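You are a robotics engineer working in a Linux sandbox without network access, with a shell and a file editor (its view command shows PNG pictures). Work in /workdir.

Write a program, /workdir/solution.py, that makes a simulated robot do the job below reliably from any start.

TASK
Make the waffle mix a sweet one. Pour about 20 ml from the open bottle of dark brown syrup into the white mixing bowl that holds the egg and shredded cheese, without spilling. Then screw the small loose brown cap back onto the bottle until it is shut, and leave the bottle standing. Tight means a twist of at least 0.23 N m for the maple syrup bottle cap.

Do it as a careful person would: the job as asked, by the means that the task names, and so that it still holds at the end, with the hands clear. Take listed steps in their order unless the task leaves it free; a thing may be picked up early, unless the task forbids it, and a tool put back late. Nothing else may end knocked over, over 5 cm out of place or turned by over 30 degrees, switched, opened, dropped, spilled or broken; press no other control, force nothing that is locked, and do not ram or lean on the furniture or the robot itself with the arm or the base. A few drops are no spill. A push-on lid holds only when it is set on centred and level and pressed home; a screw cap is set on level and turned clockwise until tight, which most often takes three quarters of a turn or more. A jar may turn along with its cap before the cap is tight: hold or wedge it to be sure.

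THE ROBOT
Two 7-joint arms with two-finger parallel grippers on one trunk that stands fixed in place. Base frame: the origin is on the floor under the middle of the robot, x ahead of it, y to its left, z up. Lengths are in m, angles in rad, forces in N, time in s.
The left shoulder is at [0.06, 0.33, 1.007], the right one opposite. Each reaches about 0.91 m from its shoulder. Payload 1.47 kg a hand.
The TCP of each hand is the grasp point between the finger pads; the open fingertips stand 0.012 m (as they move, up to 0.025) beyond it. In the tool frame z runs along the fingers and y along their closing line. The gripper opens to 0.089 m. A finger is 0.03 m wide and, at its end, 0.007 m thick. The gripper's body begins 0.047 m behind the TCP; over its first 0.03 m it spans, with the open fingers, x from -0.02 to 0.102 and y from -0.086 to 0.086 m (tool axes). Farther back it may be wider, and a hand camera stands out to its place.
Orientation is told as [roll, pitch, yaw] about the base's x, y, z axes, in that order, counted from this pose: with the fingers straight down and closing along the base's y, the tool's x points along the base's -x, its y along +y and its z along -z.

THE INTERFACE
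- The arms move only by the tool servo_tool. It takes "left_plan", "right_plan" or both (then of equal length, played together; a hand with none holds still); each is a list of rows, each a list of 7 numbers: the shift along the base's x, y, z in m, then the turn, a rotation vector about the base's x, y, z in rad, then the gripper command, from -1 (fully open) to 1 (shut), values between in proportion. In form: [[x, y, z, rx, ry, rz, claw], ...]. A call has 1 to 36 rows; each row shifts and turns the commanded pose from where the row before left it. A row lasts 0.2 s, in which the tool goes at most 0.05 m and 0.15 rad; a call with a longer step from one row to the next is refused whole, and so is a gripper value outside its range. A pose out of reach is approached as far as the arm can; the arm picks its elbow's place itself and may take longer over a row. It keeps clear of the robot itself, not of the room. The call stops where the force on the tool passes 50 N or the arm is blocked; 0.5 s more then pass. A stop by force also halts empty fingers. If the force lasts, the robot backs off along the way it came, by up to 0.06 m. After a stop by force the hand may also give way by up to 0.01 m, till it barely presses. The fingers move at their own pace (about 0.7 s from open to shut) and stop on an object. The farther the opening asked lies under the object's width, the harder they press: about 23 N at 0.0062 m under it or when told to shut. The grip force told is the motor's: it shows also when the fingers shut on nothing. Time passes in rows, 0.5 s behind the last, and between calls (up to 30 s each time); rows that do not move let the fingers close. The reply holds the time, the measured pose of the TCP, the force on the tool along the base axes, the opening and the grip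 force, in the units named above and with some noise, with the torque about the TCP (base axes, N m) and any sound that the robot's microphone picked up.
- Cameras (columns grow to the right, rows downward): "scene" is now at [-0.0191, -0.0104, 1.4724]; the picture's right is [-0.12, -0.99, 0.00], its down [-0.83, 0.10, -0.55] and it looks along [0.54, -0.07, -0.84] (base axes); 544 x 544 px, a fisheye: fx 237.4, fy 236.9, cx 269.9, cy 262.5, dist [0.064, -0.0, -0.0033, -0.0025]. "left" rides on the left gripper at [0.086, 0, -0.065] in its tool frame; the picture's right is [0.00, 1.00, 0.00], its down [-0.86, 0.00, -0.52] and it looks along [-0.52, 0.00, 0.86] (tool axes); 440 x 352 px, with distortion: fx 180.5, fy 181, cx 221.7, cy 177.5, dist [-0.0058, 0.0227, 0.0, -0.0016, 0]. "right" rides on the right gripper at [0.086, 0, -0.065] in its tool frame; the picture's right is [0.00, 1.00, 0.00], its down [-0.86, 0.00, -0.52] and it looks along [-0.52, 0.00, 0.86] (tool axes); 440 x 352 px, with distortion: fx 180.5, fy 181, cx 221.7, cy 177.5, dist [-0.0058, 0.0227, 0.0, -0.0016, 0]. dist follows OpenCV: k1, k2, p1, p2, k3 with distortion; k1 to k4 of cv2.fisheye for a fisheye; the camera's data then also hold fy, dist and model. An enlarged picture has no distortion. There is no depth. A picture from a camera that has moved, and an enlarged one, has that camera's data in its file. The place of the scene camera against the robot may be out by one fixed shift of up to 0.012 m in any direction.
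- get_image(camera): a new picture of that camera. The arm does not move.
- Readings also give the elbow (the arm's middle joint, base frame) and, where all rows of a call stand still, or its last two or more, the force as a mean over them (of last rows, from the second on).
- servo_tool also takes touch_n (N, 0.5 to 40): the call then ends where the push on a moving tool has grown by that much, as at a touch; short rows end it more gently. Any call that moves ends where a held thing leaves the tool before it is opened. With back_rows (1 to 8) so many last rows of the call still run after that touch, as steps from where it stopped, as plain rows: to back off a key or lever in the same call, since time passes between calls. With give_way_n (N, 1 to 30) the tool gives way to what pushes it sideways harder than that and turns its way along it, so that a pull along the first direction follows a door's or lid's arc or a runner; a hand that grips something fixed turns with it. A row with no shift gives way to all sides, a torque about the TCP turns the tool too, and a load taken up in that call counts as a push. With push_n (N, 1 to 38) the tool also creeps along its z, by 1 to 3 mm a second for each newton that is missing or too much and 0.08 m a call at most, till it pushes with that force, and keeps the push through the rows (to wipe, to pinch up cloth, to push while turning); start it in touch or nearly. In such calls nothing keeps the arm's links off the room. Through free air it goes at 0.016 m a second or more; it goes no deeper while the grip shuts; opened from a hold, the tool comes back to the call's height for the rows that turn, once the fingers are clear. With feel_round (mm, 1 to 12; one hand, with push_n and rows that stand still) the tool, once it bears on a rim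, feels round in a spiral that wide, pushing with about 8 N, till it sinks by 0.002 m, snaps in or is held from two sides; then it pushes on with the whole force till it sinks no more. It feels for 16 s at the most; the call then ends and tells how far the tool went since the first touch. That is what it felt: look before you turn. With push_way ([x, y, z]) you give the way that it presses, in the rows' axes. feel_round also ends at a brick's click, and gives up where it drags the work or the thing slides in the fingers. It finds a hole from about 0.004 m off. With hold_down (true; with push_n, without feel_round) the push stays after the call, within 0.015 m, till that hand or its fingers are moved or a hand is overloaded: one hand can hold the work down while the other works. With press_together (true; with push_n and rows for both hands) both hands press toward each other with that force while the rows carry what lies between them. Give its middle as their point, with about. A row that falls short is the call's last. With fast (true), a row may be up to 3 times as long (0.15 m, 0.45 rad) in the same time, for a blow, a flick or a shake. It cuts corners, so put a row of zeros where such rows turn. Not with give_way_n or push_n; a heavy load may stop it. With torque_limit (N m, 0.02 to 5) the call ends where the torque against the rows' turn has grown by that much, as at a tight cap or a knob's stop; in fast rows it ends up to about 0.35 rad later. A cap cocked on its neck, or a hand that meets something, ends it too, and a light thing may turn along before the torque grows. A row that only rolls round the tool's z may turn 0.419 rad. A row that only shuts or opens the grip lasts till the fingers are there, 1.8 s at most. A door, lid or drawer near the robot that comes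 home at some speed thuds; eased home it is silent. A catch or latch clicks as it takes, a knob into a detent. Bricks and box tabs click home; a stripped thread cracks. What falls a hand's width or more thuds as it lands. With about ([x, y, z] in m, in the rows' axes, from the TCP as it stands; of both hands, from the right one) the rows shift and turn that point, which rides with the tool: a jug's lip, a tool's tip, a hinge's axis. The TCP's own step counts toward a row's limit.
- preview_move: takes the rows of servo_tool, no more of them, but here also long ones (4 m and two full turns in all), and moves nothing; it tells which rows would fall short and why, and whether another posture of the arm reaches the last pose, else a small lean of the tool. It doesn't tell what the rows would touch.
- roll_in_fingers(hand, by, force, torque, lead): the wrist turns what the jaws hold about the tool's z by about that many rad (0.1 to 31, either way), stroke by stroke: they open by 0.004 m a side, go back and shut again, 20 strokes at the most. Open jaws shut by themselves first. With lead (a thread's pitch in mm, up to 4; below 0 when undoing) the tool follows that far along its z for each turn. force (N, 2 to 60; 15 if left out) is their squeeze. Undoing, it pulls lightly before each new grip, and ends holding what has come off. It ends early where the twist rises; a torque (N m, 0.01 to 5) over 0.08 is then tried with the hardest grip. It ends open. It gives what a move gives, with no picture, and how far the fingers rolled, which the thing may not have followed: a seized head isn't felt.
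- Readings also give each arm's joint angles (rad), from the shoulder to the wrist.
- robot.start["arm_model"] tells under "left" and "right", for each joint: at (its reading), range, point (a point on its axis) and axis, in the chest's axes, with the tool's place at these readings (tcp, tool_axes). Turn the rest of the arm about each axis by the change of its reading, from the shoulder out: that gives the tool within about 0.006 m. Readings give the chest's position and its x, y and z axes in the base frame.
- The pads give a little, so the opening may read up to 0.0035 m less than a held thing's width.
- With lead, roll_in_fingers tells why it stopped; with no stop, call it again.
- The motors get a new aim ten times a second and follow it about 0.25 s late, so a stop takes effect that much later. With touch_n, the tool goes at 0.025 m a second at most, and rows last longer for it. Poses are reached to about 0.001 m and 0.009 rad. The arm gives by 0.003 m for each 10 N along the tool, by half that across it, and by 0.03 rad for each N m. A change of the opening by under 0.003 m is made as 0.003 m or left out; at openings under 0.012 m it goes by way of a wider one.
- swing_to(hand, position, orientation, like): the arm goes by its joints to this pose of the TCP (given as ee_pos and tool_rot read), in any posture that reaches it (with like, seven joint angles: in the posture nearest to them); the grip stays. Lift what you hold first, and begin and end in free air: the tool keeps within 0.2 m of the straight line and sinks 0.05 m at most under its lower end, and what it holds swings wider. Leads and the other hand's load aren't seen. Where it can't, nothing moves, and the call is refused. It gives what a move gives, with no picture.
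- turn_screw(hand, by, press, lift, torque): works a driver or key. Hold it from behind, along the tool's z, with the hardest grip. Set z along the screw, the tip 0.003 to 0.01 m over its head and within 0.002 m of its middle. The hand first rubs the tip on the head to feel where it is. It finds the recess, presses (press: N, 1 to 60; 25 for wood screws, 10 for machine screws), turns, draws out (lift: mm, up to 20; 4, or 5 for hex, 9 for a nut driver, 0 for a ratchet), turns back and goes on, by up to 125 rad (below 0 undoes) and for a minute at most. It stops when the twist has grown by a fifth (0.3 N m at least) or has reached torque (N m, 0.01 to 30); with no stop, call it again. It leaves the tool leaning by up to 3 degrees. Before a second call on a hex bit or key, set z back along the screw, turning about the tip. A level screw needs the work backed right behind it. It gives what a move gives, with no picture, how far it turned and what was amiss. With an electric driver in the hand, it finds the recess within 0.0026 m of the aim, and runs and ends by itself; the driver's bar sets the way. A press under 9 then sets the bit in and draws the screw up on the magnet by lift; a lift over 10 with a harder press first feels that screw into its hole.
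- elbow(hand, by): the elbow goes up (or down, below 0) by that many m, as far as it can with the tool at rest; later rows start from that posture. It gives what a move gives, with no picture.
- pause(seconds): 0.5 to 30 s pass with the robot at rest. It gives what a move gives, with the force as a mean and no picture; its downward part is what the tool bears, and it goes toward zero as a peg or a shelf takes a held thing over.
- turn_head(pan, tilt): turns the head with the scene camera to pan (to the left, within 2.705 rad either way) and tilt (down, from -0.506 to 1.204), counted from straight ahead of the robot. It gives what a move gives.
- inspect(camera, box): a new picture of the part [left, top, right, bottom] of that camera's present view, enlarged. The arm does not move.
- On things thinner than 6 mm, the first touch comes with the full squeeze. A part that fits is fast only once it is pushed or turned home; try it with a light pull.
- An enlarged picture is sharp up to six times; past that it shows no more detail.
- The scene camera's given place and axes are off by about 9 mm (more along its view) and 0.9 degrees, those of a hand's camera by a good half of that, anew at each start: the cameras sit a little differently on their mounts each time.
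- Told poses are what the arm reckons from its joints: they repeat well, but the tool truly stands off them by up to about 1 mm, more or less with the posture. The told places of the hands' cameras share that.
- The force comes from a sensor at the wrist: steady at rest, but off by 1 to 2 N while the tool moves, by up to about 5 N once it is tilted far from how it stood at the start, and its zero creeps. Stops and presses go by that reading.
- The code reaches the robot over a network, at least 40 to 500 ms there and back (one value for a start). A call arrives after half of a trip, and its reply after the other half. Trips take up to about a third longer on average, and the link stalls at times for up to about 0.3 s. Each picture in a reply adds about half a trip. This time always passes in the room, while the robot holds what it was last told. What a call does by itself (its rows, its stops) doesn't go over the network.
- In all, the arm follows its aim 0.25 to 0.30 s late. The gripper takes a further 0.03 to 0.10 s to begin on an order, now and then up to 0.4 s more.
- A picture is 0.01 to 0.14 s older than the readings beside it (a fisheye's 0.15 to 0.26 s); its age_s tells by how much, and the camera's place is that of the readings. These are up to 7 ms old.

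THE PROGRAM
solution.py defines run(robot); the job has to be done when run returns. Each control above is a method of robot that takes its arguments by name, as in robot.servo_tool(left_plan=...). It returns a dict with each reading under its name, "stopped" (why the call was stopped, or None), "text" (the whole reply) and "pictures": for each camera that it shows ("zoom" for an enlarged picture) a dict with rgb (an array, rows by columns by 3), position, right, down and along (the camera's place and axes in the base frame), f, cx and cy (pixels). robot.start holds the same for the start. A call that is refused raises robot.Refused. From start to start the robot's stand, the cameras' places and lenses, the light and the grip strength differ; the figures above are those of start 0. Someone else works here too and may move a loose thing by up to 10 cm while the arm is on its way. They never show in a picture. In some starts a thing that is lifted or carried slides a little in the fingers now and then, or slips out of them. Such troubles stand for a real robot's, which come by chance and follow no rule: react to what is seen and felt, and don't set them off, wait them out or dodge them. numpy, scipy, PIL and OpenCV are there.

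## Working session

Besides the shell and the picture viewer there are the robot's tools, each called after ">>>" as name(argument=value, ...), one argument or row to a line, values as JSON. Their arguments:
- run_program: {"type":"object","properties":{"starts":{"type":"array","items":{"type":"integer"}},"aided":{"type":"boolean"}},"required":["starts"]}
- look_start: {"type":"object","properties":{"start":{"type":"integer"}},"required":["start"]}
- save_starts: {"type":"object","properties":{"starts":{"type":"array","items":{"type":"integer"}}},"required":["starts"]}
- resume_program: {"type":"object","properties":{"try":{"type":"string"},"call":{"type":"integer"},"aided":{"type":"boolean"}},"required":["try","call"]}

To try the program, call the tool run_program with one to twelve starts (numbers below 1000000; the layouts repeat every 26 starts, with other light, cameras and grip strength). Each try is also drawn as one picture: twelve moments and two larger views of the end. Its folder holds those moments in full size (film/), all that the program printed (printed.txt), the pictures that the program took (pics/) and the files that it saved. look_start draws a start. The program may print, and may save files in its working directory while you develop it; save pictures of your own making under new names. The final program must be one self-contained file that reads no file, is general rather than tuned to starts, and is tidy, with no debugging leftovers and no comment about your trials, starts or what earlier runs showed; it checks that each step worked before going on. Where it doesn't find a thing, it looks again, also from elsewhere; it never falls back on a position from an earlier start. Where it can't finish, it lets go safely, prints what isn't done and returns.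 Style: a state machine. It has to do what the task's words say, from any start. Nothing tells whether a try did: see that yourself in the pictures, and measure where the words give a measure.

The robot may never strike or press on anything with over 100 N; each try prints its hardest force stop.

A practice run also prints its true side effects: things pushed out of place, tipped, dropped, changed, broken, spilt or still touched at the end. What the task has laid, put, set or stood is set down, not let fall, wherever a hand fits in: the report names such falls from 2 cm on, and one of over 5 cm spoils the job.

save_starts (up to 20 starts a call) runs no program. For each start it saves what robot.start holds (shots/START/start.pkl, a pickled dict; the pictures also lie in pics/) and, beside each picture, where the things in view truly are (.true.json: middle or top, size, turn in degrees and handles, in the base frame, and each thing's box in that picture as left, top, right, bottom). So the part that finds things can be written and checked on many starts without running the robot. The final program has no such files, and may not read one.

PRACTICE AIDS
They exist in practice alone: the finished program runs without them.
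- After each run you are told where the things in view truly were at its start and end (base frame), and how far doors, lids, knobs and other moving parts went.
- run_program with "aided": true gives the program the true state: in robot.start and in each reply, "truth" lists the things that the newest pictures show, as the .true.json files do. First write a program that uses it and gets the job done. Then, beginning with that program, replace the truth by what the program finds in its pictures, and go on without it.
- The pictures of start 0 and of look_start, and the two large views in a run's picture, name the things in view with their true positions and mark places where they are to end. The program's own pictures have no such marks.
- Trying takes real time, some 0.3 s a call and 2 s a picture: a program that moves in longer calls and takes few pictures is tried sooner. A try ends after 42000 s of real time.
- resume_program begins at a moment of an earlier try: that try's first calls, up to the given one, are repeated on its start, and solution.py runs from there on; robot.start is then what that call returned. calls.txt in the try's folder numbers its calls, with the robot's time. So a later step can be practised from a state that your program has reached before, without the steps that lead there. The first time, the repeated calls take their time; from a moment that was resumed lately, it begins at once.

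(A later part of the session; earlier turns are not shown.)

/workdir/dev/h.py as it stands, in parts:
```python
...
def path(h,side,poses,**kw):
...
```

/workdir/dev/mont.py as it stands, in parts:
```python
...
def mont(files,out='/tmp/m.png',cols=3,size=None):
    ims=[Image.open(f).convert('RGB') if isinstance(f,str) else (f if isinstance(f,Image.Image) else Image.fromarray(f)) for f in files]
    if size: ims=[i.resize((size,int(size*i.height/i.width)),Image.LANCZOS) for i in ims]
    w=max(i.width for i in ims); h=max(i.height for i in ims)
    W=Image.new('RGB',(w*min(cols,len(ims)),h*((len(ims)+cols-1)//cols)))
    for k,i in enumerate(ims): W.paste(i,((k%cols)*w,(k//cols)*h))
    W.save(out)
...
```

>>> run_program(
  starts=[34,35,36,37,38,39,40,41,42,43,44,45],
  aided=true,
)

```text
start 34: the program ran to its end; ended at 327 s after 179 calls; force stops 0; side effects: none; picture: runs/022_start34/film.png
truly, at the start (base frame, m): maple syrup bottle middle [0.75, -0.13, 1.016], turned -90.0 degrees; white mixing bowl middle [0.715, 0.019, 0.961], turned -90.0 degrees; maple syrup bottle cap middle [0.68, 0.15, 0.942], turned -90.0 degrees
truly, at the end (base frame, m): maple syrup bottle middle [0.75, -0.129, 1.016], turned -83.0 degrees; white mixing bowl middle [0.715, 0.019, 0.961], turned -90.0 degrees; steel fork middle [0.652, -0.203, 0.942], turned 74.0 degrees; maple syrup bottle cap middle [0.75, -0.129, 1.094], turned -16.0 degrees; steel spoon middle [0.823, -0.199, 0.942], turned 12.0 degrees; wooden chopping board middle [0.771, -0.066, 0.924], turned -90.0 degrees; steel frying pan middle [0.761, -0.637, 0.965], turned -78.0 degrees
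truly, parts that move: fourth counter drawer slides from 0 (shut) to 380 (open) mm: 0 at the start, 0 to 0 on the way, 0 at the end; waffle maker lid turns from 0 (shut) to 114 (open) degrees: 114 at the start, 114 to 114 on the way, 114 at the end; waffle maker switch slides from 0 (shut) to 12 (open) mm: 0 at the start, 0 to 0 on the way, 0 at the end; third counter drawer slides from 0 (shut) to 380 (open) mm: 0 at the start, 0 to 0 on the way, 0 at the end
POUR: the bowl is not to be seen
Poured 20.2 ml.
3 x POUR: the bowl is not to be seen

start 35: the program ran to its end; ended at 221 s after 155 calls; force stops 0; side effects: none; picture: runs/022_start35/film.png
truly, at the start (base frame, m): maple syrup bottle middle [0.75, -0.08, 1.016], turned -90.0 degrees; white mixing bowl middle [0.715, 0.069, 0.961], turned -90.0 degrees
truly, at the end (base frame, m): maple syrup bottle middle [0.75, -0.08, 1.016], turned -100.0 degrees; white mixing bowl middle [0.715, 0.069, 0.961], turned -90.0 degrees; steel fork middle [0.652, -0.153, 0.942], turned 74.0 degrees; maple syrup bottle cap middle [0.75, -0.08, 1.094], turned -13.0 degrees; steel frying pan middle [0.761, -0.587, 0.965], turned -78.0 degrees; steel spoon middle [0.823, -0.149, 0.942], turned 12.0 degrees
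truly, parts that move: fourth counter drawer slides from 0 (shut) to 380 (open) mm: 0 at the start, 0 to 0 on the way, 0 at the end; waffle maker lid turns from 0 (shut) to 114 (open) degrees: 114 at the start, 114 to 114 on the way, 114 at the end; waffle maker switch slides from 0 (shut) to 12 (open) mm: 0 at the start, 0 to 0 on the way, 0 at the end; third counter drawer slides from 0 (shut) to 380 (open) mm: 0 at the start, 0 to 0 on the way, 0 at the end
BRING_BOTTLE: the bottle is not in its place between the fingers
Poured 20.3 ml.
2 x BRING_BOTTLE: the bottle is not in its place

start 36: the program ran to its end; ended at 226 s after 131 calls; force stops 0; side effects: none; picture: runs/022_start36/film.png
truly, at the start (base frame, m): maple syrup bottle middle [0.7, -0.13, 1.016], turned -90.0 degrees; white mixing bowl middle [0.665, 0.019, 0.961], turned -90.0 degrees; maple syrup bottle cap middle [0.63, 0.15, 0.942], turned -90.0 degrees; steel fork middle [0.602, -0.203, 0.942], turned 74.0 degrees
truly, at the end (base frame, m): maple syrup bottle middle [0.7, -0.131, 1.016], turned -90.0 degrees; white mixing bowl middle [0.665, 0.019, 0.961], turned -90.0 degrees; steel fork middle [0.602, -0.203, 0.942], turned 74.0 degrees; maple syrup bottle cap middle [0.7, -0.131, 1.094], turned -15.0 degrees; steel spoon middle [0.773, -0.199, 0.942], turned 12.0 degrees; wooden chopping board middle [0.721, -0.066, 0.924], turned -90.0 degrees; steel frying pan middle [0.711, -0.637, 0.965], turned -78.0 degrees
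truly, parts that move: fourth counter drawer slides from 0 (shut) to 380 (open) mm: 0 at the start, 0 to 0 on the way, 0 at the end; waffle maker lid turns from 0 (shut) to 114 (open) degrees: 114 at the start, 114 to 114 on the way, 114 at the end; waffle maker switch slides from 0 (shut) to 12 (open) mm: 0 at the start, 0 to 0 on the way, 0 at the end; third counter drawer slides from 0 (shut) to 380 (open) mm: 0 at the start, 0 to 0 on the way, 0 at the end
Poured 19.9 ml.

start 37: the program ran to its end; ended at 197 s after 114 calls; force stops 0; side effects: none; picture: runs/022_start37/film.png
truly, at the start (base frame, m): maple syrup bottle middle [0.75, -0.13, 1.016], turned -90.0 degrees; white mixing bowl middle [0.715, 0.019, 0.961], turned -90.0 degrees; maple syrup bottle cap middle [0.68, 0.15, 0.942], turned -90.0 degrees; steel fork middle [0.652, -0.203, 0.942], turned 74.0 degrees
truly, at the end (base frame, m): maple syrup bottle middle [0.752, -0.13, 1.016], turned -78.0 degrees; white mixing bowl middle [0.715, 0.019, 0.961], turned -90.0 degrees; steel fork middle [0.652, -0.203, 0.942], turned 74.0 degrees; maple syrup bottle cap middle [0.752, -0.13, 1.094], turned -17.0 degrees; steel spoon middle [0.823, -0.199, 0.942], turned 12.0 degrees; wooden chopping board middle [0.771, -0.066, 0.924], turned -90.0 degrees; steel frying pan middle [0.761, -0.637, 0.965], turned -78.0 degrees
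truly, parts that move: fourth counter drawer slides from 0 (shut) to 380 (open) mm: 0 at the start, 0 to 0 on the way, 0 at the end; waffle maker lid turns from 0 (shut) to 114 (open) degrees: 114 at the start, 114 to 114 on the way, 114 at the end; waffle maker switch slides from 0 (shut) to 12 (open) mm: 0 at the start, 0 to 0 on the way, 0 at the end; third counter drawer slides from 0 (shut) to 380 (open) mm: 0 at the start, 0 to 0 on the way, 0 at the end
Poured 20.5 ml.

start 38: the program ran to its end; ended at 189 s after 113 calls; force stops 0; side effects: none; picture: runs/022_start38/film.png
truly, at the start (base frame, m): maple syrup bottle middle [0.75, -0.08, 1.016], turned -90.0 degrees; white mixing bowl middle [0.715, 0.069, 0.961], turned -90.0 degrees; maple syrup bottle cap middle [0.68, 0.2, 0.942], turned -90.0 degrees
truly, at the end (base frame, m): maple syrup bottle middle [0.749, -0.079, 1.016], turned -88.0 degrees; white mixing bowl middle [0.715, 0.069, 0.961], turned -90.0 degrees; steel fork middle [0.652, -0.153, 0.942], turned 74.0 degrees; maple syrup bottle cap middle [0.749, -0.079, 1.094], turned -12.0 degrees; steel frying pan middle [0.761, -0.587, 0.965], turned -78.0 degrees; steel spoon middle [0.823, -0.149, 0.942], turned 12.0 degrees
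truly, parts that move: fourth counter drawer slides from 0 (shut) to 380 (open) mm: 0 at the start, 0 to 0 on the way, 0 at the end; waffle maker lid turns from 0 (shut) to 114 (open) degrees: 114 at the start, 114 to 114 on the way, 114 at the end; waffle maker switch slides from 0 (shut) to 12 (open) mm: 0 at the start, 0 to 0 on the way, 0 at the end; third counter drawer slides from 0 (shut) to 380 (open) mm: 0 at the start, 0 to 0 on the way, 0 at the end
Poured 19.8 ml.

start 39: the program ran to its end; ended at 250 s after 131 calls; force stops 0; side effects: none; picture: runs/022_start39/film.png
truly, at the start (base frame, m): maple syrup bottle middle [0.7, -0.13, 1.016], turned -90.0 degrees; white mixing bowl middle [0.665, 0.019, 0.961], turned -90.0 degrees; steel fork middle [0.602, -0.203, 0.942], turned 74.0 degrees
truly, at the end (base frame, m): maple syrup bottle middle [0.702, -0.13, 1.016], turned -90.0 degrees; white mixing bowl middle [0.665, 0.019, 0.961], turned -90.0 degrees; steel fork middle [0.602, -0.203, 0.942], turned 74.0 degrees; maple syrup bottle cap middle [0.702, -0.13, 1.094], turned -13.0 degrees; steel spoon middle [0.773, -0.199, 0.942], turned 12.0 degrees; wooden chopping board middle [0.721, -0.066, 0.924], turned -90.0 degrees; steel frying pan middle [0.711, -0.637, 0.965], turned -78.0 degrees
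truly, parts that move: fourth counter drawer slides from 0 (shut) to 380 (open) mm: 0 at the start, 0 to 0 on the way, 0 at the end; waffle maker lid turns from 0 (shut) to 114 (open) degrees: 114 at the start, 114 to 114 on the way, 114 at the end; waffle maker switch slides from 0 (shut) to 12 (open) mm: 0 at the start, 0 to 0 on the way, 0 at the end; third counter drawer slides from 0 (shut) to 380 (open) mm: 0 at the start, 0 to 0 on the way, 0 at the end
Poured 19.0 ml.

start 40: the program ran to its end; ended at 185 s after 112 calls; force stops 0; side effects: none; picture: runs/022_start40/film.png
truly, at the start (base frame, m): maple syrup bottle middle [0.75, -0.13, 1.016], turned -90.0 degrees; white mixing bowl middle [0.715, 0.019, 0.961], turned -90.0 degrees
truly, at the end (base frame, m): maple syrup bottle middle [0.751, -0.131, 1.016], turned -90.0 degrees; white mixing bowl middle [0.715, 0.019, 0.961], turned -90.0 degrees; steel fork middle [0.652, -0.203, 0.942], turned 74.0 degrees; maple syrup bottle cap middle [0.751, -0.131, 1.094], turned -17.0 degrees; steel spoon middle [0.823, -0.199, 0.942], turned 12.0 degrees; wooden chopping board middle [0.771, -0.066, 0.924], turned -90.0 degrees; steel frying pan middle [0.761, -0.637, 0.965], turned -78.0 degrees
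truly, parts that move: fourth counter drawer slides from 0 (shut) to 380 (open) mm: 0 at the start, 0 to 0 on the way, 0 at the end; waffle maker lid turns from 0 (shut) to 114 (open) degrees: 114 at the start, 114 to 114 on the way, 114 at the end; waffle maker switch slides from 0 (shut) to 12 (open) mm: 0 at the start, 0 to 0 on the way, 0 at the end; third counter drawer slides from 0 (shut) to 380 (open) mm: 0 at the start, 0 to 0 on the way, 0 at the end
Poured 19.9 ml.

start 41: the program ran to its end; ended at 239 s after 151 calls; force stops 0; side effects: none; picture: runs/022_start41/film.png
truly, at the start (base frame, m): maple syrup bottle middle [0.75, -0.08, 1.016], turned -90.0 degrees; white mixing bowl middle [0.715, 0.069, 0.961], turned -90.0 degrees
truly, at the end (base frame, m): maple syrup bottle middle [0.753, -0.081, 1.016], turned -100.0 degrees; white mixing bowl middle [0.715, 0.069, 0.961], turned -90.0 degrees; steel fork middle [0.652, -0.153, 0.942], turned 74.0 degrees; maple syrup bottle cap middle [0.753, -0.081, 1.094], turned 2.0 degrees; steel frying pan middle [0.761, -0.587, 0.965], turned -78.0 degrees; steel spoon middle [0.823, -0.149, 0.942], turned 12.0 degrees
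truly, parts that move: fourth counter drawer slides from 0 (shut) to 380 (open) mm: 0 at the start, 0 to 0 on the way, 0 at the end; waffle maker lid turns from 0 (shut) to 114 (open) degrees: 114 at the start, 114 to 114 on the way, 114 at the end; waffle maker switch slides from 0 (shut) to 12 (open) mm: 0 at the start, 0 to 0 on the way, 0 at the end; third counter drawer slides from 0 (shut) to 380 (open) mm: 0 at the start, 0 to 0 on the way, 0 at the end
BRING_BOTTLE: the bottle slipped out of the fingers
Poured 19.0 ml.

start 42: the program ran to its end; ended at 213 s after 131 calls; force stops 0; side effects: none; picture: runs/022_start42/film.png
truly, at the start (base frame, m): maple syrup bottle middle [0.7, -0.13, 1.016], turned -90.0 degrees; white mixing bowl middle [0.665, 0.019, 0.961], turned -90.0 degrees; maple syrup bottle cap middle [0.63, 0.15, 0.942], turned -90.0 degrees
truly, at the end (base frame, m): maple syrup bottle middle [0.702, -0.131, 1.016], turned -103.0 degrees; white mixing bowl middle [0.665, 0.019, 0.961], turned -90.0 degrees; steel fork middle [0.602, -0.203, 0.942], turned 74.0 degrees; maple syrup bottle cap middle [0.702, -0.131, 1.094], turned -12.0 degrees; steel spoon middle [0.773, -0.199, 0.942], turned 12.0 degrees; wooden chopping board middle [0.721, -0.066, 0.924], turned -90.0 degrees; steel frying pan middle [0.711, -0.637, 0.965], turned -78.0 degrees
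truly, parts that move: fourth counter drawer slides from 0 (shut) to 380 (open) mm: 0 at the start, 0 to 0 on the way, 0 at the end; waffle maker lid turns from 0 (shut) to 114 (open) degrees: 114 at the start, 114 to 114 on the way, 114 at the end; waffle maker switch slides from 0 (shut) to 12 (open) mm: 0 at the start, 0 to 0 on the way, 0 at the end; third counter drawer slides from 0 (shut) to 380 (open) mm: 0 at the start, 0 to 0 on the way, 0 at the end
Poured 20.1 ml.

start 43: the program ran to its end; ended at 211 s after 135 calls; force stops 0; side effects: none; picture: runs/022_start43/film.png
truly, at the start (base frame, m): maple syrup bottle middle [0.75, -0.13, 1.016], turned -90.0 degrees; white mixing bowl middle [0.715, 0.019, 0.961], turned -90.0 degrees
truly, at the end (base frame, m): maple syrup bottle middle [0.752, -0.13, 1.016], turned -78.0 degrees; white mixing bowl middle [0.715, 0.019, 0.961], turned -90.0 degrees; steel fork middle [0.652, -0.203, 0.942], turned 74.0 degrees; maple syrup bottle cap middle [0.752, -0.13, 1.094], turned -3.0 degrees; steel spoon middle [0.823, -0.199, 0.942], turned 12.0 degrees; wooden chopping board middle [0.771, -0.066, 0.924], turned -90.0 degrees; steel frying pan middle [0.761, -0.637, 0.965], turned -78.0 degrees
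truly, parts that move: fourth counter drawer slides from 0 (shut) to 380 (open) mm: 0 at the start, 0 to 0 on the way, 0 at the end; waffle maker lid turns from 0 (shut) to 114 (open) degrees: 114 at the start, 114 to 114 on the way, 114 at the end; waffle maker switch slides from 0 (shut) to 12 (open) mm: 0 at the start, 0 to 0 on the way, 0 at the end; third counter drawer slides from 0 (shut) to 380 (open) mm: 0 at the start, 0 to 0 on the way, 0 at the end
POUR: the bottle slipped out of the fingers
Poured 20.6 ml.

start 44: the program ran to its end; ended at 234 s after 136 calls; force stops 0; side effects: none; picture: runs/022_start44/film.png
truly, at the start (base frame, m): maple syrup bottle middle [0.75, -0.08, 1.016], turned -90.0 degrees; white mixing bowl middle [0.715, 0.069, 0.961], turned -90.0 degrees; steel fork middle [0.652, -0.153, 0.942], turned 74.0 degrees
truly, at the end (base frame, m): maple syrup bottle middle [0.751, -0.082, 1.016], turned -100.0 degrees; white mixing bowl middle [0.715, 0.069, 0.961], turned -90.0 degrees; steel fork middle [0.652, -0.153, 0.942], turned 74.0 degrees; maple syrup bottle cap middle [0.751, -0.082, 1.094], turned -23.0 degrees; steel frying pan middle [0.761, -0.587, 0.965], turned -78.0 degrees; steel spoon middle [0.823, -0.149, 0.942], turned 12.0 degrees
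truly, parts that move: fourth counter drawer slides from 0 (shut) to 380 (open) mm: 0 at the start, 0 to 0 on the way, 0 at the end; waffle maker lid turns from 0 (shut) to 114 (open) degrees: 114 at the start, 114 to 114 on the way, 114 at the end; waffle maker switch slides from 0 (shut) to 12 (open) mm: 0 at the start, 0 to 0 on the way, 0 at the end; third counter drawer slides from 0 (shut) to 380 (open) mm: 0 at the start, 0 to 0 on the way, 0 at the end
POUR: the bottle slipped out of the fingers
Poured 20.0 ml.

start 45: the program ran to its end; ended at 210 s after 117 calls; force stops 0; side effects: none; picture: runs/022_start45/film.png
truly, at the start (base frame, m): maple syrup bottle middle [0.7, -0.13, 1.016], turned -90.0 degrees; white mixing bowl middle [0.665, 0.019, 0.961], turned -90.0 degrees; maple syrup bottle cap middle [0.63, 0.15, 0.942], turned -90.0 degrees
truly, at the end (base frame, m): maple syrup bottle middle [0.702, -0.13, 1.016], turned -89.0 degrees; white mixing bowl middle [0.665, 0.019, 0.961], turned -90.0 degrees; steel fork middle [0.602, -0.203, 0.942], turned 74.0 degrees; maple syrup bottle cap middle [0.702, -0.13, 1.094], turned -12.0 degrees; steel spoon middle [0.773, -0.199, 0.942], turned 12.0 degrees; wooden chopping board middle [0.721, -0.066, 0.924], turned -90.0 degrees; steel frying pan middle [0.711, -0.637, 0.965], turned -78.0 degrees
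truly, parts that move: fourth counter drawer slides from 0 (shut) to 380 (open) mm: 0 at the start, 0 to 0 on the way, 0 at the end; waffle maker lid turns from 0 (shut) to 114 (open) degrees: 114 at the start, 114 to 114 on the way, 114 at the end; waffle maker switch slides from 0 (shut) to 12 (open) mm: 0 at the start, 0 to 0 on the way, 0 at the end; third counter drawer slides from 0 (shut) to 380 (open) mm: 0 at the start, 0 to 0 on the way, 0 at the end
Poured 21.4 ml.
```

```bash
cd /workdir/runs && for d in 022*; do echo $d $(grep -E "^(cal|hold err|seat|rolled|stand)" $d/dev.txt | sed -e 's/array//g' -e "s/'ue asked for'//g" -e 's/cal R \[[^]]*\]//' -e 's/cal L \[[^]]*\]//' -e 's/  */ /g' | tr '\n' ' '); done; cd ../dev; cat > /tmp/a.py <<'E'
import sys,re; sys.path.insert(0,'/workdir/dev')
from sol import *; from lg import *; from mont import *
log=one('022_start34')
es=[e for e in log if 'pic' in e and e['kw']['camera']=='scene' and e['tag'] in('pour','survey')]
print([(e['n'],e['call']) for e in es])
mont([lab(e) for e in es if e['call']=='inspect'][:4]+[lab(e) for e in es if e['call']!='inspect'][:4],cols=4,size=440)
E
python /tmp/a.py
```

```text
022_start34 bottle err [ 1.1 0.9 -0.1] bowl err [ 1.2 -1. -0.1] cap in tool [-0.5 -0.4 26.9] stand [-84.3 154.1 0.3] hold err [1.4 0.5 0.3] seat feels 1 [([-6. , -2. , 0.1]), ([-0.3, 0.5, -0.1]), ([-0.4, 1.8, -9.6])] cap-bottle [ 1. 1. 154.] 1 rolled [(4.433, 3, ), (0.035, 2, )] cap-bottle [ 1. 1. 151.]
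022_start35 bottle err [ 1. -1.2 -1.3] bowl err [ 0.4 -1.4 -1.3] cap in tool [ 2. -0. 26.4] stand [-77.5 137.6 -1.3] hold err [ 1.4 -0.4 -1.3] seat feels 1 [([-6.1, -2.5, 1.3]), ([-0.6, 0.1, 0.7]), ([-0.9, -2.6, -9.1])] cap-bottle [ 0. 0. 154.] 0 rolled [(4.416, 3, ), (0.017, 2, )] cap-bottle [ 0. 0. 151.]
022_start36 bottle err [ 1.3 -1.5 -2.6] bowl err [ 0.9 -6.9 -2.6] cap in tool [ 0.8 0.6 27.2] stand [-75.5 141.1 -2.3] hold err [ 0.6 0.5 -2.3] seat feels 1 [([-6.5, -3.3, 2.8]), ([-0.1, 0.8, 2.8]), ([-1.8, -1.7, -6.9])] cap-bottle [ 0. 0. 154.] 0 rolled [(4.398, 3, ), (0.017, 2, )] cap-bottle [ 0. 0. 151.]
022_start37 bottle err [ 2.2 -0.4 2. ] bowl err [4.4 4. 2. ] cap in tool [ 0.9 0.6 26.2] stand [-85.3 158.8 1.5] hold err [2.5 0.1 1.5] seat feels 1 [([-7. , -2.9, -1.8]), ([-0.2, -0.3, -1.7]), ([ -2.4, 0.4, -11.7])] cap-bottle [ 0. 1. 154.] 0 rolled [(4.416, 3, ), (0.017, 2, )] cap-bottle [ 0. 0. 151.]
022_start38 bottle err [-0.9 1.7 -0.8] bowl err [-2. 1.1 -0.8] cap in tool [-1.3 0.4 26.5] stand [-73.2 151.4 -0.9] hold err [-0.6 0.1 -0.9] seat feels 1 [([-6.5, -3. , 1.2]), ([-0.5, -0.2, 0.9]), ([ 1.3, 0.5, -8.8])] cap-bottle [ 0. 0. 154.] 0 rolled [(4.433, 3, ), (0.017, 2, )] cap-bottle [ 0. 0. 151.]
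022_start39 bottle err [-1.3 -0.6 -1.2] bowl err [-1.2 -1.3 -1.2] cap in tool [-0.6 -0.1 27.3] stand [-72.3 144.4 -1.4] hold err [-1.7 0.1 -1.4] seat feels 1 [([-6.1, -3.6, 1.9]), ([-0.4, 0.6, 1.6]), ([ 2.2, 1. , -8.2])] cap-bottle [ 1. 1. 154.] 0 rolled [(4.555, 3, ), (0.017, 2, )] cap-bottle [ 0. 0. 151.]
022_start40 bottle err [-0.2 -1.1 -2.4] bowl err [ 2.2 1.2 -2.4] cap in tool [-0.3 0.4 27.4] stand [-85.8 152.4 -2.6] hold err [ 0.1 -0.6 -2.6] seat feels 0 [([-6. , -3.5, 2.5]), ([ 0. , 0.9, -7.6])] cap-bottle [ 0. 0. 154.] 0 rolled [(4.398, 3, ), (0.017, 2, )] cap-bottle [ 0. 0. 151.]
022_start41 bottle err [-2. -1.2 -2.1] bowl err [-2.8 -3.6 -2.1] cap in tool [-0.5 -0.4 26.9] stand [-75.8 143.3 -2.4] hold err [-2.4 -0.6 -2.4] seat feels 1 [([-6.7, -3.1, 1.3]), ([0. , 0.1, 1.2]), ([ 3.7, -0.1, -8.7])] cap-bottle [ 0. 0. 154.] 0 rolled [(4.416, 3, ), (0.017, 2, )] cap-bottle [ 0. 0. 152.]
022_start42 bottle err [ 0.5 -1.7 -3.2] bowl err [ 1.5 -5.2 -3.2] cap in tool [-0.8 0.1 26.9] stand [-73. 143. -2.7] hold err [-0.4 -1.5 -2.7] seat feels 1 [([-5.4, -3.2, 2.4]), ([-0.1, -0. , 2.5]), ([ 1.8, 1.1, -7.5])] cap-bottle [ 0. 1. 154.] 0 rolled [(4.66, 3, ), (0.017, 2, )] cap-bottle [ 0. 0. 151.]
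022_start43 bottle err [-1.8 0.1 -0.5] bowl err [-1.9 0.6 -0.5] cap in tool [-0.7 0.7 26.8] stand [-84.1 156.9 -0.8] hold err [-1.8 -0.3 -0.8] seat feels 1 [([-6.8, -2.3, 0.6]), ([ 0.4, -0.3, 0.5]), ([ 1.7, 2.1, -9.4])] cap-bottle [ 0. 1. 154.] 0 rolled [(4.416, 3, ), (0.017, 2, )] cap-bottle [ 0. 0. 151.]
022_start44 bottle err [ 0. -3.7 1.1] bowl err [ 0.4 -3.1 1.1] cap in tool [-0.1 -0.6 24.9] stand [-75.6 150.6 -2.4] hold err [ 1.9 -3.5 -3.4] seat feels 1 [([-6.8, -3.7, 0.1]), ([-0. , -0.1, -2.1]), ([ -1.4, 4.6, -12.2])] cap-bottle [ 0. 1. 154.] 0 rolled [(4.485, 3, ), (0.017, 2, )] cap-bottle [ 0. 0. 151.]
022_start45 bottle err [-3.8 -1.4 -0.5] bowl err [-3.7 0.4 -0.5] cap in tool [-1.9 -0.9 27.8] stand [-74. 141.6 -3. ] hold err [-3.7 -3.8 -4. ] seat feels 2 [([-6.3, -3.4, 3.7]), ([-0.3, 0.4, 3.9]), ([ -3.3, -10. , 3.7]), ([3.8, 2.5, 3.6]), ([ 3.8, 5.1, -6.2])] cap-bottle [ 0. 0. 154.] 0 rolled [(4.433, 3, ), (0.017, 2, )] cap-bottle [ 0. 0. 151.]
[(4, 'get_image'), (5, 'inspect'), (29, 'get_image'), (38, 'get_image'), (39, 'inspect'), (51, 'get_image'), (60, 'get_image'), (61, 'inspect'), (73, 'get_image'), (82, 'get_image'), (83, 'inspect'), (95, 'get_image'), (96, 'inspect')]
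```

View /tmp/m.png

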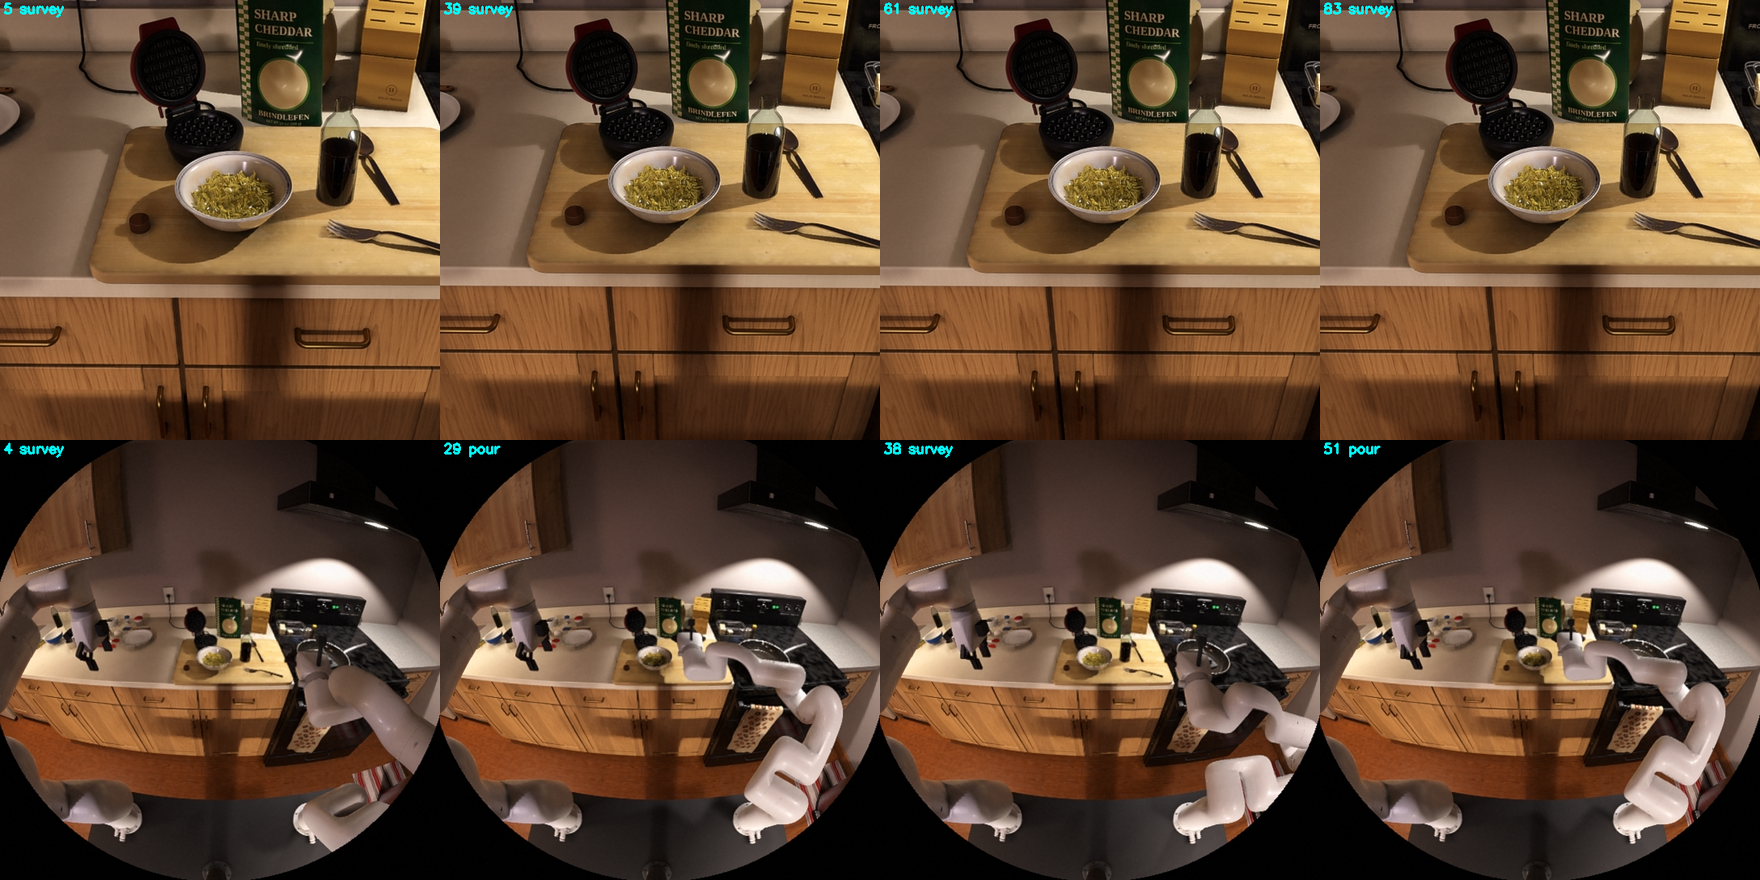

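```bash
cd /workdir; ls; ls runs | tail -5; wc -l src/*.py dev/sol.py; cat src/a_head.py src/b_vision.py
```

```text
dev
pics
runs
shots
solution.py
src
start0
022_start41
022_start42
022_start43
022_start44
022_start45
   76 src/a_head.py
  243 src/b_vision.py
   13 src/c_pour.py
  134 src/d_hand.py
  437 src/e_job.py
  903 dev/sol.py
 1806 total
"""Pours 20 ml of syrup into the mixing bowl, then screws the cap back on the bottle.

The right hand works the bottle from the side, the left hand the cap from above.
Places are in the base frame, in metres; a thing's "foot" is the middle of its underside.
"""

from collections import Counter
from contextlib import suppress
from enum import Enum, auto

import cv2
import numpy as np
from scipy.ndimage import distance_transform_edt, map_coordinates
from scipy.optimize import least_squares
from scipy.spatial.transform import Rotation

UP = np.array([0.0, 0.0, 1.0])
STILL = np.zeros(3)

# The things
WORKTOP_HEIGHT = 0.92
BOWL_RADIUS, BOWL_HEIGHT = 0.0825, 0.053
CAP_RADIUS, CAP_HEIGHT = 0.0143, 0.016
BOTTLE_RADIUS, BOTTLE_HEIGHT, SHOULDER_HEIGHT = 0.028, 0.165, 0.113
SYRUP_RADIUS, GLASS_FLOOR = 0.026, 0.005
ML_PER_METRE = 2200.0
SHUT_CAP_HEIGHT, THREAD_PITCH_MM = 0.151, 3.0

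# The job
DOSE, DOSE_SLACK = 20.0, 1.5
TIGHT_TORQUE, LEAST_TURN = 0.35, 2.5

# The robot
LEFT_SHOULDER, RIGHT_SHOULDER = np.array([0.06, 0.33, 1.007]), np.array([0.06, -0.33, 1.007])
LEFT_REACH, RIGHT_REACH = 0.592, 0.83
FULL_OPENING = 0.089
TOOL_AT_ZERO = np.diag([-1.0, 1.0, -1.0])
CAMERA_ON_TOOL = np.array([0.086, 0.0, -0.065])
REST = {  # position, orientation and posture at which an arm leaves the head a free view
    "left": ([0.42, 0.36, 1.2], [0.0, 0.0, -np.pi / 2], [0.0, -0.2, 0.0, 1.3, 0.0, 1.5, 1.6]),
    "right": ([0.5, -0.3, 1.17], [0.0, np.pi / 2, np.pi - 0.2], [0.3, -0.5, 0.0, 2.5, -2.5, 0.7, 2.6]),
}
GRIP_HEIGHT, CARRY_HEIGHT, POUR_HEIGHT = 0.085, 0.16, 0.14
GRIP_DEPTH, DRIP_TILT = 0.002, np.radians(60)
CAP_OPENING, CAP_BELOW_TCP = 0.052, 0.027


class Trouble(Exception):
    """A step did not work."""


def unit(vectors):
    return vectors / (np.linalg.norm(vectors, axis=-1, keepdims=True) + 1e-12)


def apart(a, b):
    """The distance between two places as seen from above."""
    return np.linalg.norm((a - b)[..., :2], axis=-1)


def at_height(place, height):
    return np.r_[place[:2], height]


def grid(centre, span, step):
    """A level square of places round the centre."""
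    ticks = np.arange(-span, span + step / 2, step)
    x, y = np.meshgrid(ticks, ticks)
    return centre + np.c_[x.ravel(), y.ravel(), np.zeros(x.size)]


def disc(centre, radius, step):
    square = grid(centre, radius, step)
    return square[apart(square, centre) <= radius]


# ---------------------------------------------------------------- pictures


class View:
    """A picture with its camera model and the colour features that tell the things apart."""

    def __init__(self, picture, eye_shift=0.0):
        self.picture = picture
        self.eye = np.asarray(picture["position"], float) + eye_shift
        self.axes = np.array([picture["right"], picture["down"], picture["along"]], float)
        rgb = cv2.GaussianBlur(picture["rgb"].astype(np.float32), (0, 0), 0.8)
        red, green, blue = np.moveaxis(rgb + 5.0, 2, 0)
        self.tan = np.maximum(green - 0.5 * blue, 1.0)
        self.yellow = np.log((red + green) / (2 * blue))
        self.red = np.log(red / green)

    def project(self, points):
        x, y, z = np.moveaxis((points - self.eye) @ self.axes.T, -1, 0)
        lens = self.picture
        k = lens.get("dist")
        if lens.get("model") == "fisheye":
            radial = np.hypot(x, y) + 1e-9
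            angle = np.arctan2(radial, z)
            scale = angle * np.polyval([k[3], k[2], k[1], k[0], 1.0], angle ** 2) / radial
            a, b = x * scale, y * scale
        else:
            a, b = x / np.maximum(z, 1e-3), y / np.maximum(z, 1e-3)
            if k is not None:
                r2 = np.minimum(a * a + b * b, 3.0)
                scale = np.polyval([k[4], k[1], k[0], 1.0], r2)
                a, b = (a * scale + 2 * k[2] * a * b + k[3] * (r2 + 2 * a * a),
                        b * scale + 2 * k[3] * a * b + k[2] * (r2 + 2 * b * b))
        return np.stack([lens["f"] * a + lens["cx"], lens.get("fy", lens["f"]) * b + lens["cy"]], -1)

    @staticmethod
    def read(feature, pixels):
        return map_coordinates(feature, [pixels[..., 1], pixels[..., 0]], order=1, cval=np.nan)

    def place(self, feet, shape):
        """Stands a shape, given as (away from the eye, leftward, up), on each foot."""
        feet = feet[..., None, :]
        away = unit((feet - self.eye) * [1, 1, 0])
        return feet + shape[:, :1] * away + shape[:, 1:2] * np.cross(UP, away) + shape[:, 2:] * UP

    def at(self, feature, feet, shape):
        return self.read(feature, self.project(self.place(feet, shape)))

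    def darkness(self, feet, inner, outer):
        """For each foot and pair of points, how much darker the inner one is: -1 to 1."""
        inside, outside = self.at(self.tan, feet, inner), self.at(self.tan, feet, outer)
        black = 0.33 * np.percentile(np.nan_to_num(outside), 70, axis=-1, keepdims=True) + 4.0
        inside, outside = np.maximum(inside, black), np.maximum(outside, black)
        return np.nan_to_num(np.clip(2.5 * (outside - inside) / (outside + inside), -1, 1))

    def box(self, points, margin):
        """A box of the picture's own shape that holds these points."""
        size = np.array(self.picture["rgb"].shape[1::-1], float)
        pixels = self.project(points)
        low, high = pixels.min(0), pixels.max(0)
        half = size / 2 * min(1.0, margin * np.max((high - low) / size))
        middle = np.clip((low + high) / 2, half, size - half)
        return [int(round(edge)) for edge in (*(middle - half), *(middle + half))]


def arc(radius, height, first, last, count):
    """Points round an upright axis; 0 degrees is the side away from the eye."""
    angles = np.radians(np.linspace(first, last, count))
    return np.c_[radius * np.cos(angles), radius * np.sin(angles), np.full(count, height)]


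def column(view, foot, radius, height, count, grow=0.0, top_radius=None):
    """The outline of an upright cylinder in four equal parts: far top, both sides, near bottom."""
    grazing = 90 + np.degrees(np.arcsin(min(radius / apart(foot, view.eye), 0.9)))
    rise = np.linspace(0.1, 0.9, count)[:, None] * height * UP
    return np.vstack([arc((top_radius or radius) + grow, height + grow / 2, -72, 72, count),
                      arc(radius + grow, 0.0, grazing, grazing, count) + rise,
                      arc(radius + grow, 0.0, -grazing, -grazing, count) + rise,
                      arc(radius + grow, -grow / 2, 122, 238, count)])


def search_column(view, feet, radius, heights, blur):
    """The score, foot and height of the dark cylinder that stands out best on all sides.

    Reflections cut a glass cylinder into bands, so the taller of two good matches is taken.
    """
    matches = []
    for height in heights:
        inner, outer = (column(view, feet.mean(0), radius, height, 6, grow) for grow in (-blur, blur))
        darkness = view.darkness(feet, inner, outer)
        scores = (darkness.mean(1) + np.percentile(darkness, 15, axis=1)) / 2
        matches.append((scores.max(), feet[scores.argmax()], height))
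    return max(matches, key=lambda match: match[0] + 2 * match[2])


def fit_outline(view, feature, outline, guess, reaches, least):
    """Moves outline(values, grow) onto edges where the feature rises outward by at least `least`.

    Gives the fitted values and, for each point of the outline, whether an edge lies on it.
    """
    values = np.array(guess, float)
    for reach in reaches:
        points = view.project(outline(values, 0.0))
        outward = view.project(outline(values, 0.001)) - points
        tangent = np.gradient(points, axis=0)
        normal = unit(np.c_[tangent[:, 1], -tangent[:, 0]])
        normal *= np.sign(np.sum(normal * outward, 1))[:, None]
        per_mm = np.median(np.linalg.norm(outward, axis=1))
        steps = np.arange(-reach * per_mm - 2.5, reach * per_mm + 2.51, 0.5)
        profile = view.read(feature, points[:, None] + steps[:, None] * normal[:, None])
        rise = np.nan_to_num(profile[:, 6:] - profile[:, :-6])
        peak = 1 + np.argmax(rise[:, 1:-1], 1)
        before, at, after = (rise[np.arange(len(peak)), peak + k] for k in (-1, 0, 1))
        between = np.clip((before - after) / np.minimum(before - 2 * at + after, -1e-6), -1, 1)
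        edges = points + (steps[peak + 3] + between / 4)[:, None] * normal
        weight = (at > least) * np.sqrt(np.clip(at / (3 * least), 0, 1))

        def misses(trial):
            return np.sum((view.project(outline(trial, 0.0)) - edges) * normal, 1)

        values = least_squares(lambda trial: weight * misses(trial), values, loss="cauchy",
                               f_scale=max(0.6, 0.15 * reach * per_mm), x_scale=0.001, max_nfev=20).x
    return values, (weight > 0) & (np.abs(misses(values)) < max(1.2, 0.5 * per_mm))


def spot_bowl(view, feet):
    """The foot at which a white wall lies round a yellow filling, or None."""
    filling = np.vstack([arc(0.012, 0.035, 0, 300, 6), arc(0.034, 0.035, 0, 330, 12)])
    wall = view.at(view.yellow, feet, arc(0.073, 0.048, -110, 110, 16))
    around = view.at(view.yellow, feet, arc(0.095, BOWL_HEIGHT, -110, 110, 16))
    white = np.percentile(wall, 75, axis=1)
    scores = np.percentile(view.at(view.yellow - view.red, feet, filling), 30, axis=1) - white
    scores = np.nan_to_num(np.minimum(scores, 0.5) + np.minimum(around.mean(1) - white, 0.3))
    return feet[scores.argmax()] if scores.max() > 0.35 else None


def measure_bowl(view, near, height_known):
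    """The bowl's foot from its rim, whose size tells the distance; None if it isn't there."""
    foot = spot_bowl(view, disc(near, 0.04, 0.004))
    if foot is None:
        return None

    def outline(values, grow):
        return view.place(values, arc(BOWL_RADIUS + grow, BOWL_HEIGHT, -125, 125, 100))

    foot, on_edge = fit_outline(view, view.yellow, outline, foot, (10, 5, 2, 2), 0.06)
    if height_known:
        sight = foot + BOWL_HEIGHT * UP - view.eye
        foot = foot + sight * (near[2] - foot[2]) / sight[2]
    return foot if on_edge.mean() > 0.45 else None


def bowl_stands_at(view, foot):
    """Whether the far side of the bowl shows its white wall close to where it should."""
    feet = disc(foot, 0.012, 0.004)
    wall = view.at(view.yellow, feet, arc(BOWL_RADIUS - 0.012, BOWL_HEIGHT - 0.008, -60, 60, 24))
    beyond = view.at(view.yellow, feet, arc(BOWL_RADIUS + 0.015, BOWL_HEIGHT, -60, 60, 24))
    shown, white = np.isfinite(wall + beyond).sum(1), (beyond - wall > 0.15).sum(1)
    return np.any(white > np.maximum(5, 0.6 * shown))


def spot_bottle(view, near, span, step, levels):
    """The rough foot and level of a dark column of syrup that ends between the two levels, or None."""
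    heights = np.arange(levels[1], levels[0] - 1e-6, -2 * step) - GLASS_FLOOR
    score, floor, height = search_column(view, disc(near + GLASS_FLOOR * UP, span, step),
                                         BOTTLE_RADIUS - 0.001, heights, max(step, 0.004))
    return (floor - GLASS_FLOOR * UP, height + GLASS_FLOOR) if score > 0.33 else None


def measure_bottle(view, near, levels):
    """The bottle's foot and the syrup's level from the whole outline in a close picture, or None."""
    spotted = spot_bottle(view, near, 0.02, 0.0025, levels)
    if spotted is None:
        return None
    foot, level = spotted

    def outline(values, grow):
        shape = column(view, values[:3], BOTTLE_RADIUS, values[3] - GLASS_FLOOR, 32, grow, SYRUP_RADIUS)
        shape[:, 1] += values[4] * shape[:, 2] / SHOULDER_HEIGHT
        return view.place(values[:3] + GLASS_FLOOR * UP, shape)

    ground = np.nanmedian(view.at(view.tan, foot, arc(0.04, 0.0, 100, 260, 20)))
    values, on_edge = fit_outline(view, view.tan, outline, [*foot, level, 0.0], (5, 3, 1.5, 1.2), 0.05 * ground)
    if on_edge.reshape(4, -1).mean(1).min() < 0.3 or on_edge.mean() < 0.65:
        return None
    return values[:3], values[3]


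def track_bottle(view, near, level):
    """The bottle's foot from the far edge of syrup whose level is known, or None."""
    def outline(values, grow):
        return view.place(at_height(values, near[2]), arc(values[2] + grow, level + grow / 2, -85, 85, 48))

    behind = np.nanmedian(view.at(view.tan, near, arc(0.04, level, -60, 60, 20)))
    values, on_edge = fit_outline(view, view.tan, outline, [*near[:2], SYRUP_RADIUS], (7, 3, 1.2), 0.1 * behind)
    return at_height(values, near[2]) if on_edge.mean() > 0.65 and 0.019 < values[2] < 0.029 else None


def spot_cap(view, near, span, step):
    """The foot of the cap, or None."""
    feet = disc(near, span, step)
    reddish = view.at(view.red, feet, arc(0.006, CAP_HEIGHT, 0, 300, 6)).mean(1) > 0.2
    if not reddish.any():
        return None
    score, foot, _ = search_column(view, feet[reddish], CAP_RADIUS, [CAP_HEIGHT], step + 0.0015)
    return foot if score > 0.45 else None


def measure_cap(view, near):
    """The cap's foot from a close picture, or None."""
    foot = spot_cap(view, near, 0.008, 0.001)
    if foot is None:
        return None

    def outline(values, grow):
        return view.place(values, column(view, values, CAP_RADIUS, CAP_HEIGHT, 24, grow))

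    ground = np.nanmedian(view.at(view.tan, foot, arc(0.024, 0.0, 0, 340, 18)))
    foot, on_edge = fit_outline(view, view.tan, outline, foot, (3, 1.5, 1.0, 0.8), 0.05 * ground)
    return foot if on_edge.mean() > 0.65 else None


def syrup_drop(view, foot, level):
    """How far the syrup's far edge lies below where it is expected; infinite if it isn't seen."""
    drops = np.arange(-0.02, 0.07, 0.001)
    inner, outer = (arc(SYRUP_RADIUS + grow, level + grow, -50, 50, 14) for grow in (-0.001, 0.001))
    scores = view.darkness(foot - drops[:, None] * UP, inner, outer).mean(1)
    return np.median(drops[scores > 0.9 * scores.max()]) if scores.max() > 0.45 else np.inf


def bare_room(view, feet, bowl):
    """For a square grid of feet, how far the bare surface that the bowl stands on reaches round each."""
    pixels = view.project(feet)
    yellow, red = view.read(view.yellow, pixels), view.read(view.red, pixels)
    beside = (np.abs(apart(feet, bowl) - BOWL_RADIUS - 0.035) < 0.015) & np.isfinite(yellow)
    if not beside.any():
        return np.zeros(len(feet))
    alike = ((np.abs(yellow / np.median(yellow[beside]) - 1) < 0.45)
             & (np.abs(red - np.median(red[beside])) < 0.16))
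    side = int(round(np.sqrt(len(feet))))
    bare = cv2.medianBlur(alike.reshape(side, side).astype(np.uint8), 3)
    return distance_transform_edt(np.pad(bare, 1))[1:-1, 1:-1].ravel() * apart(feet[0], feet[1])
```

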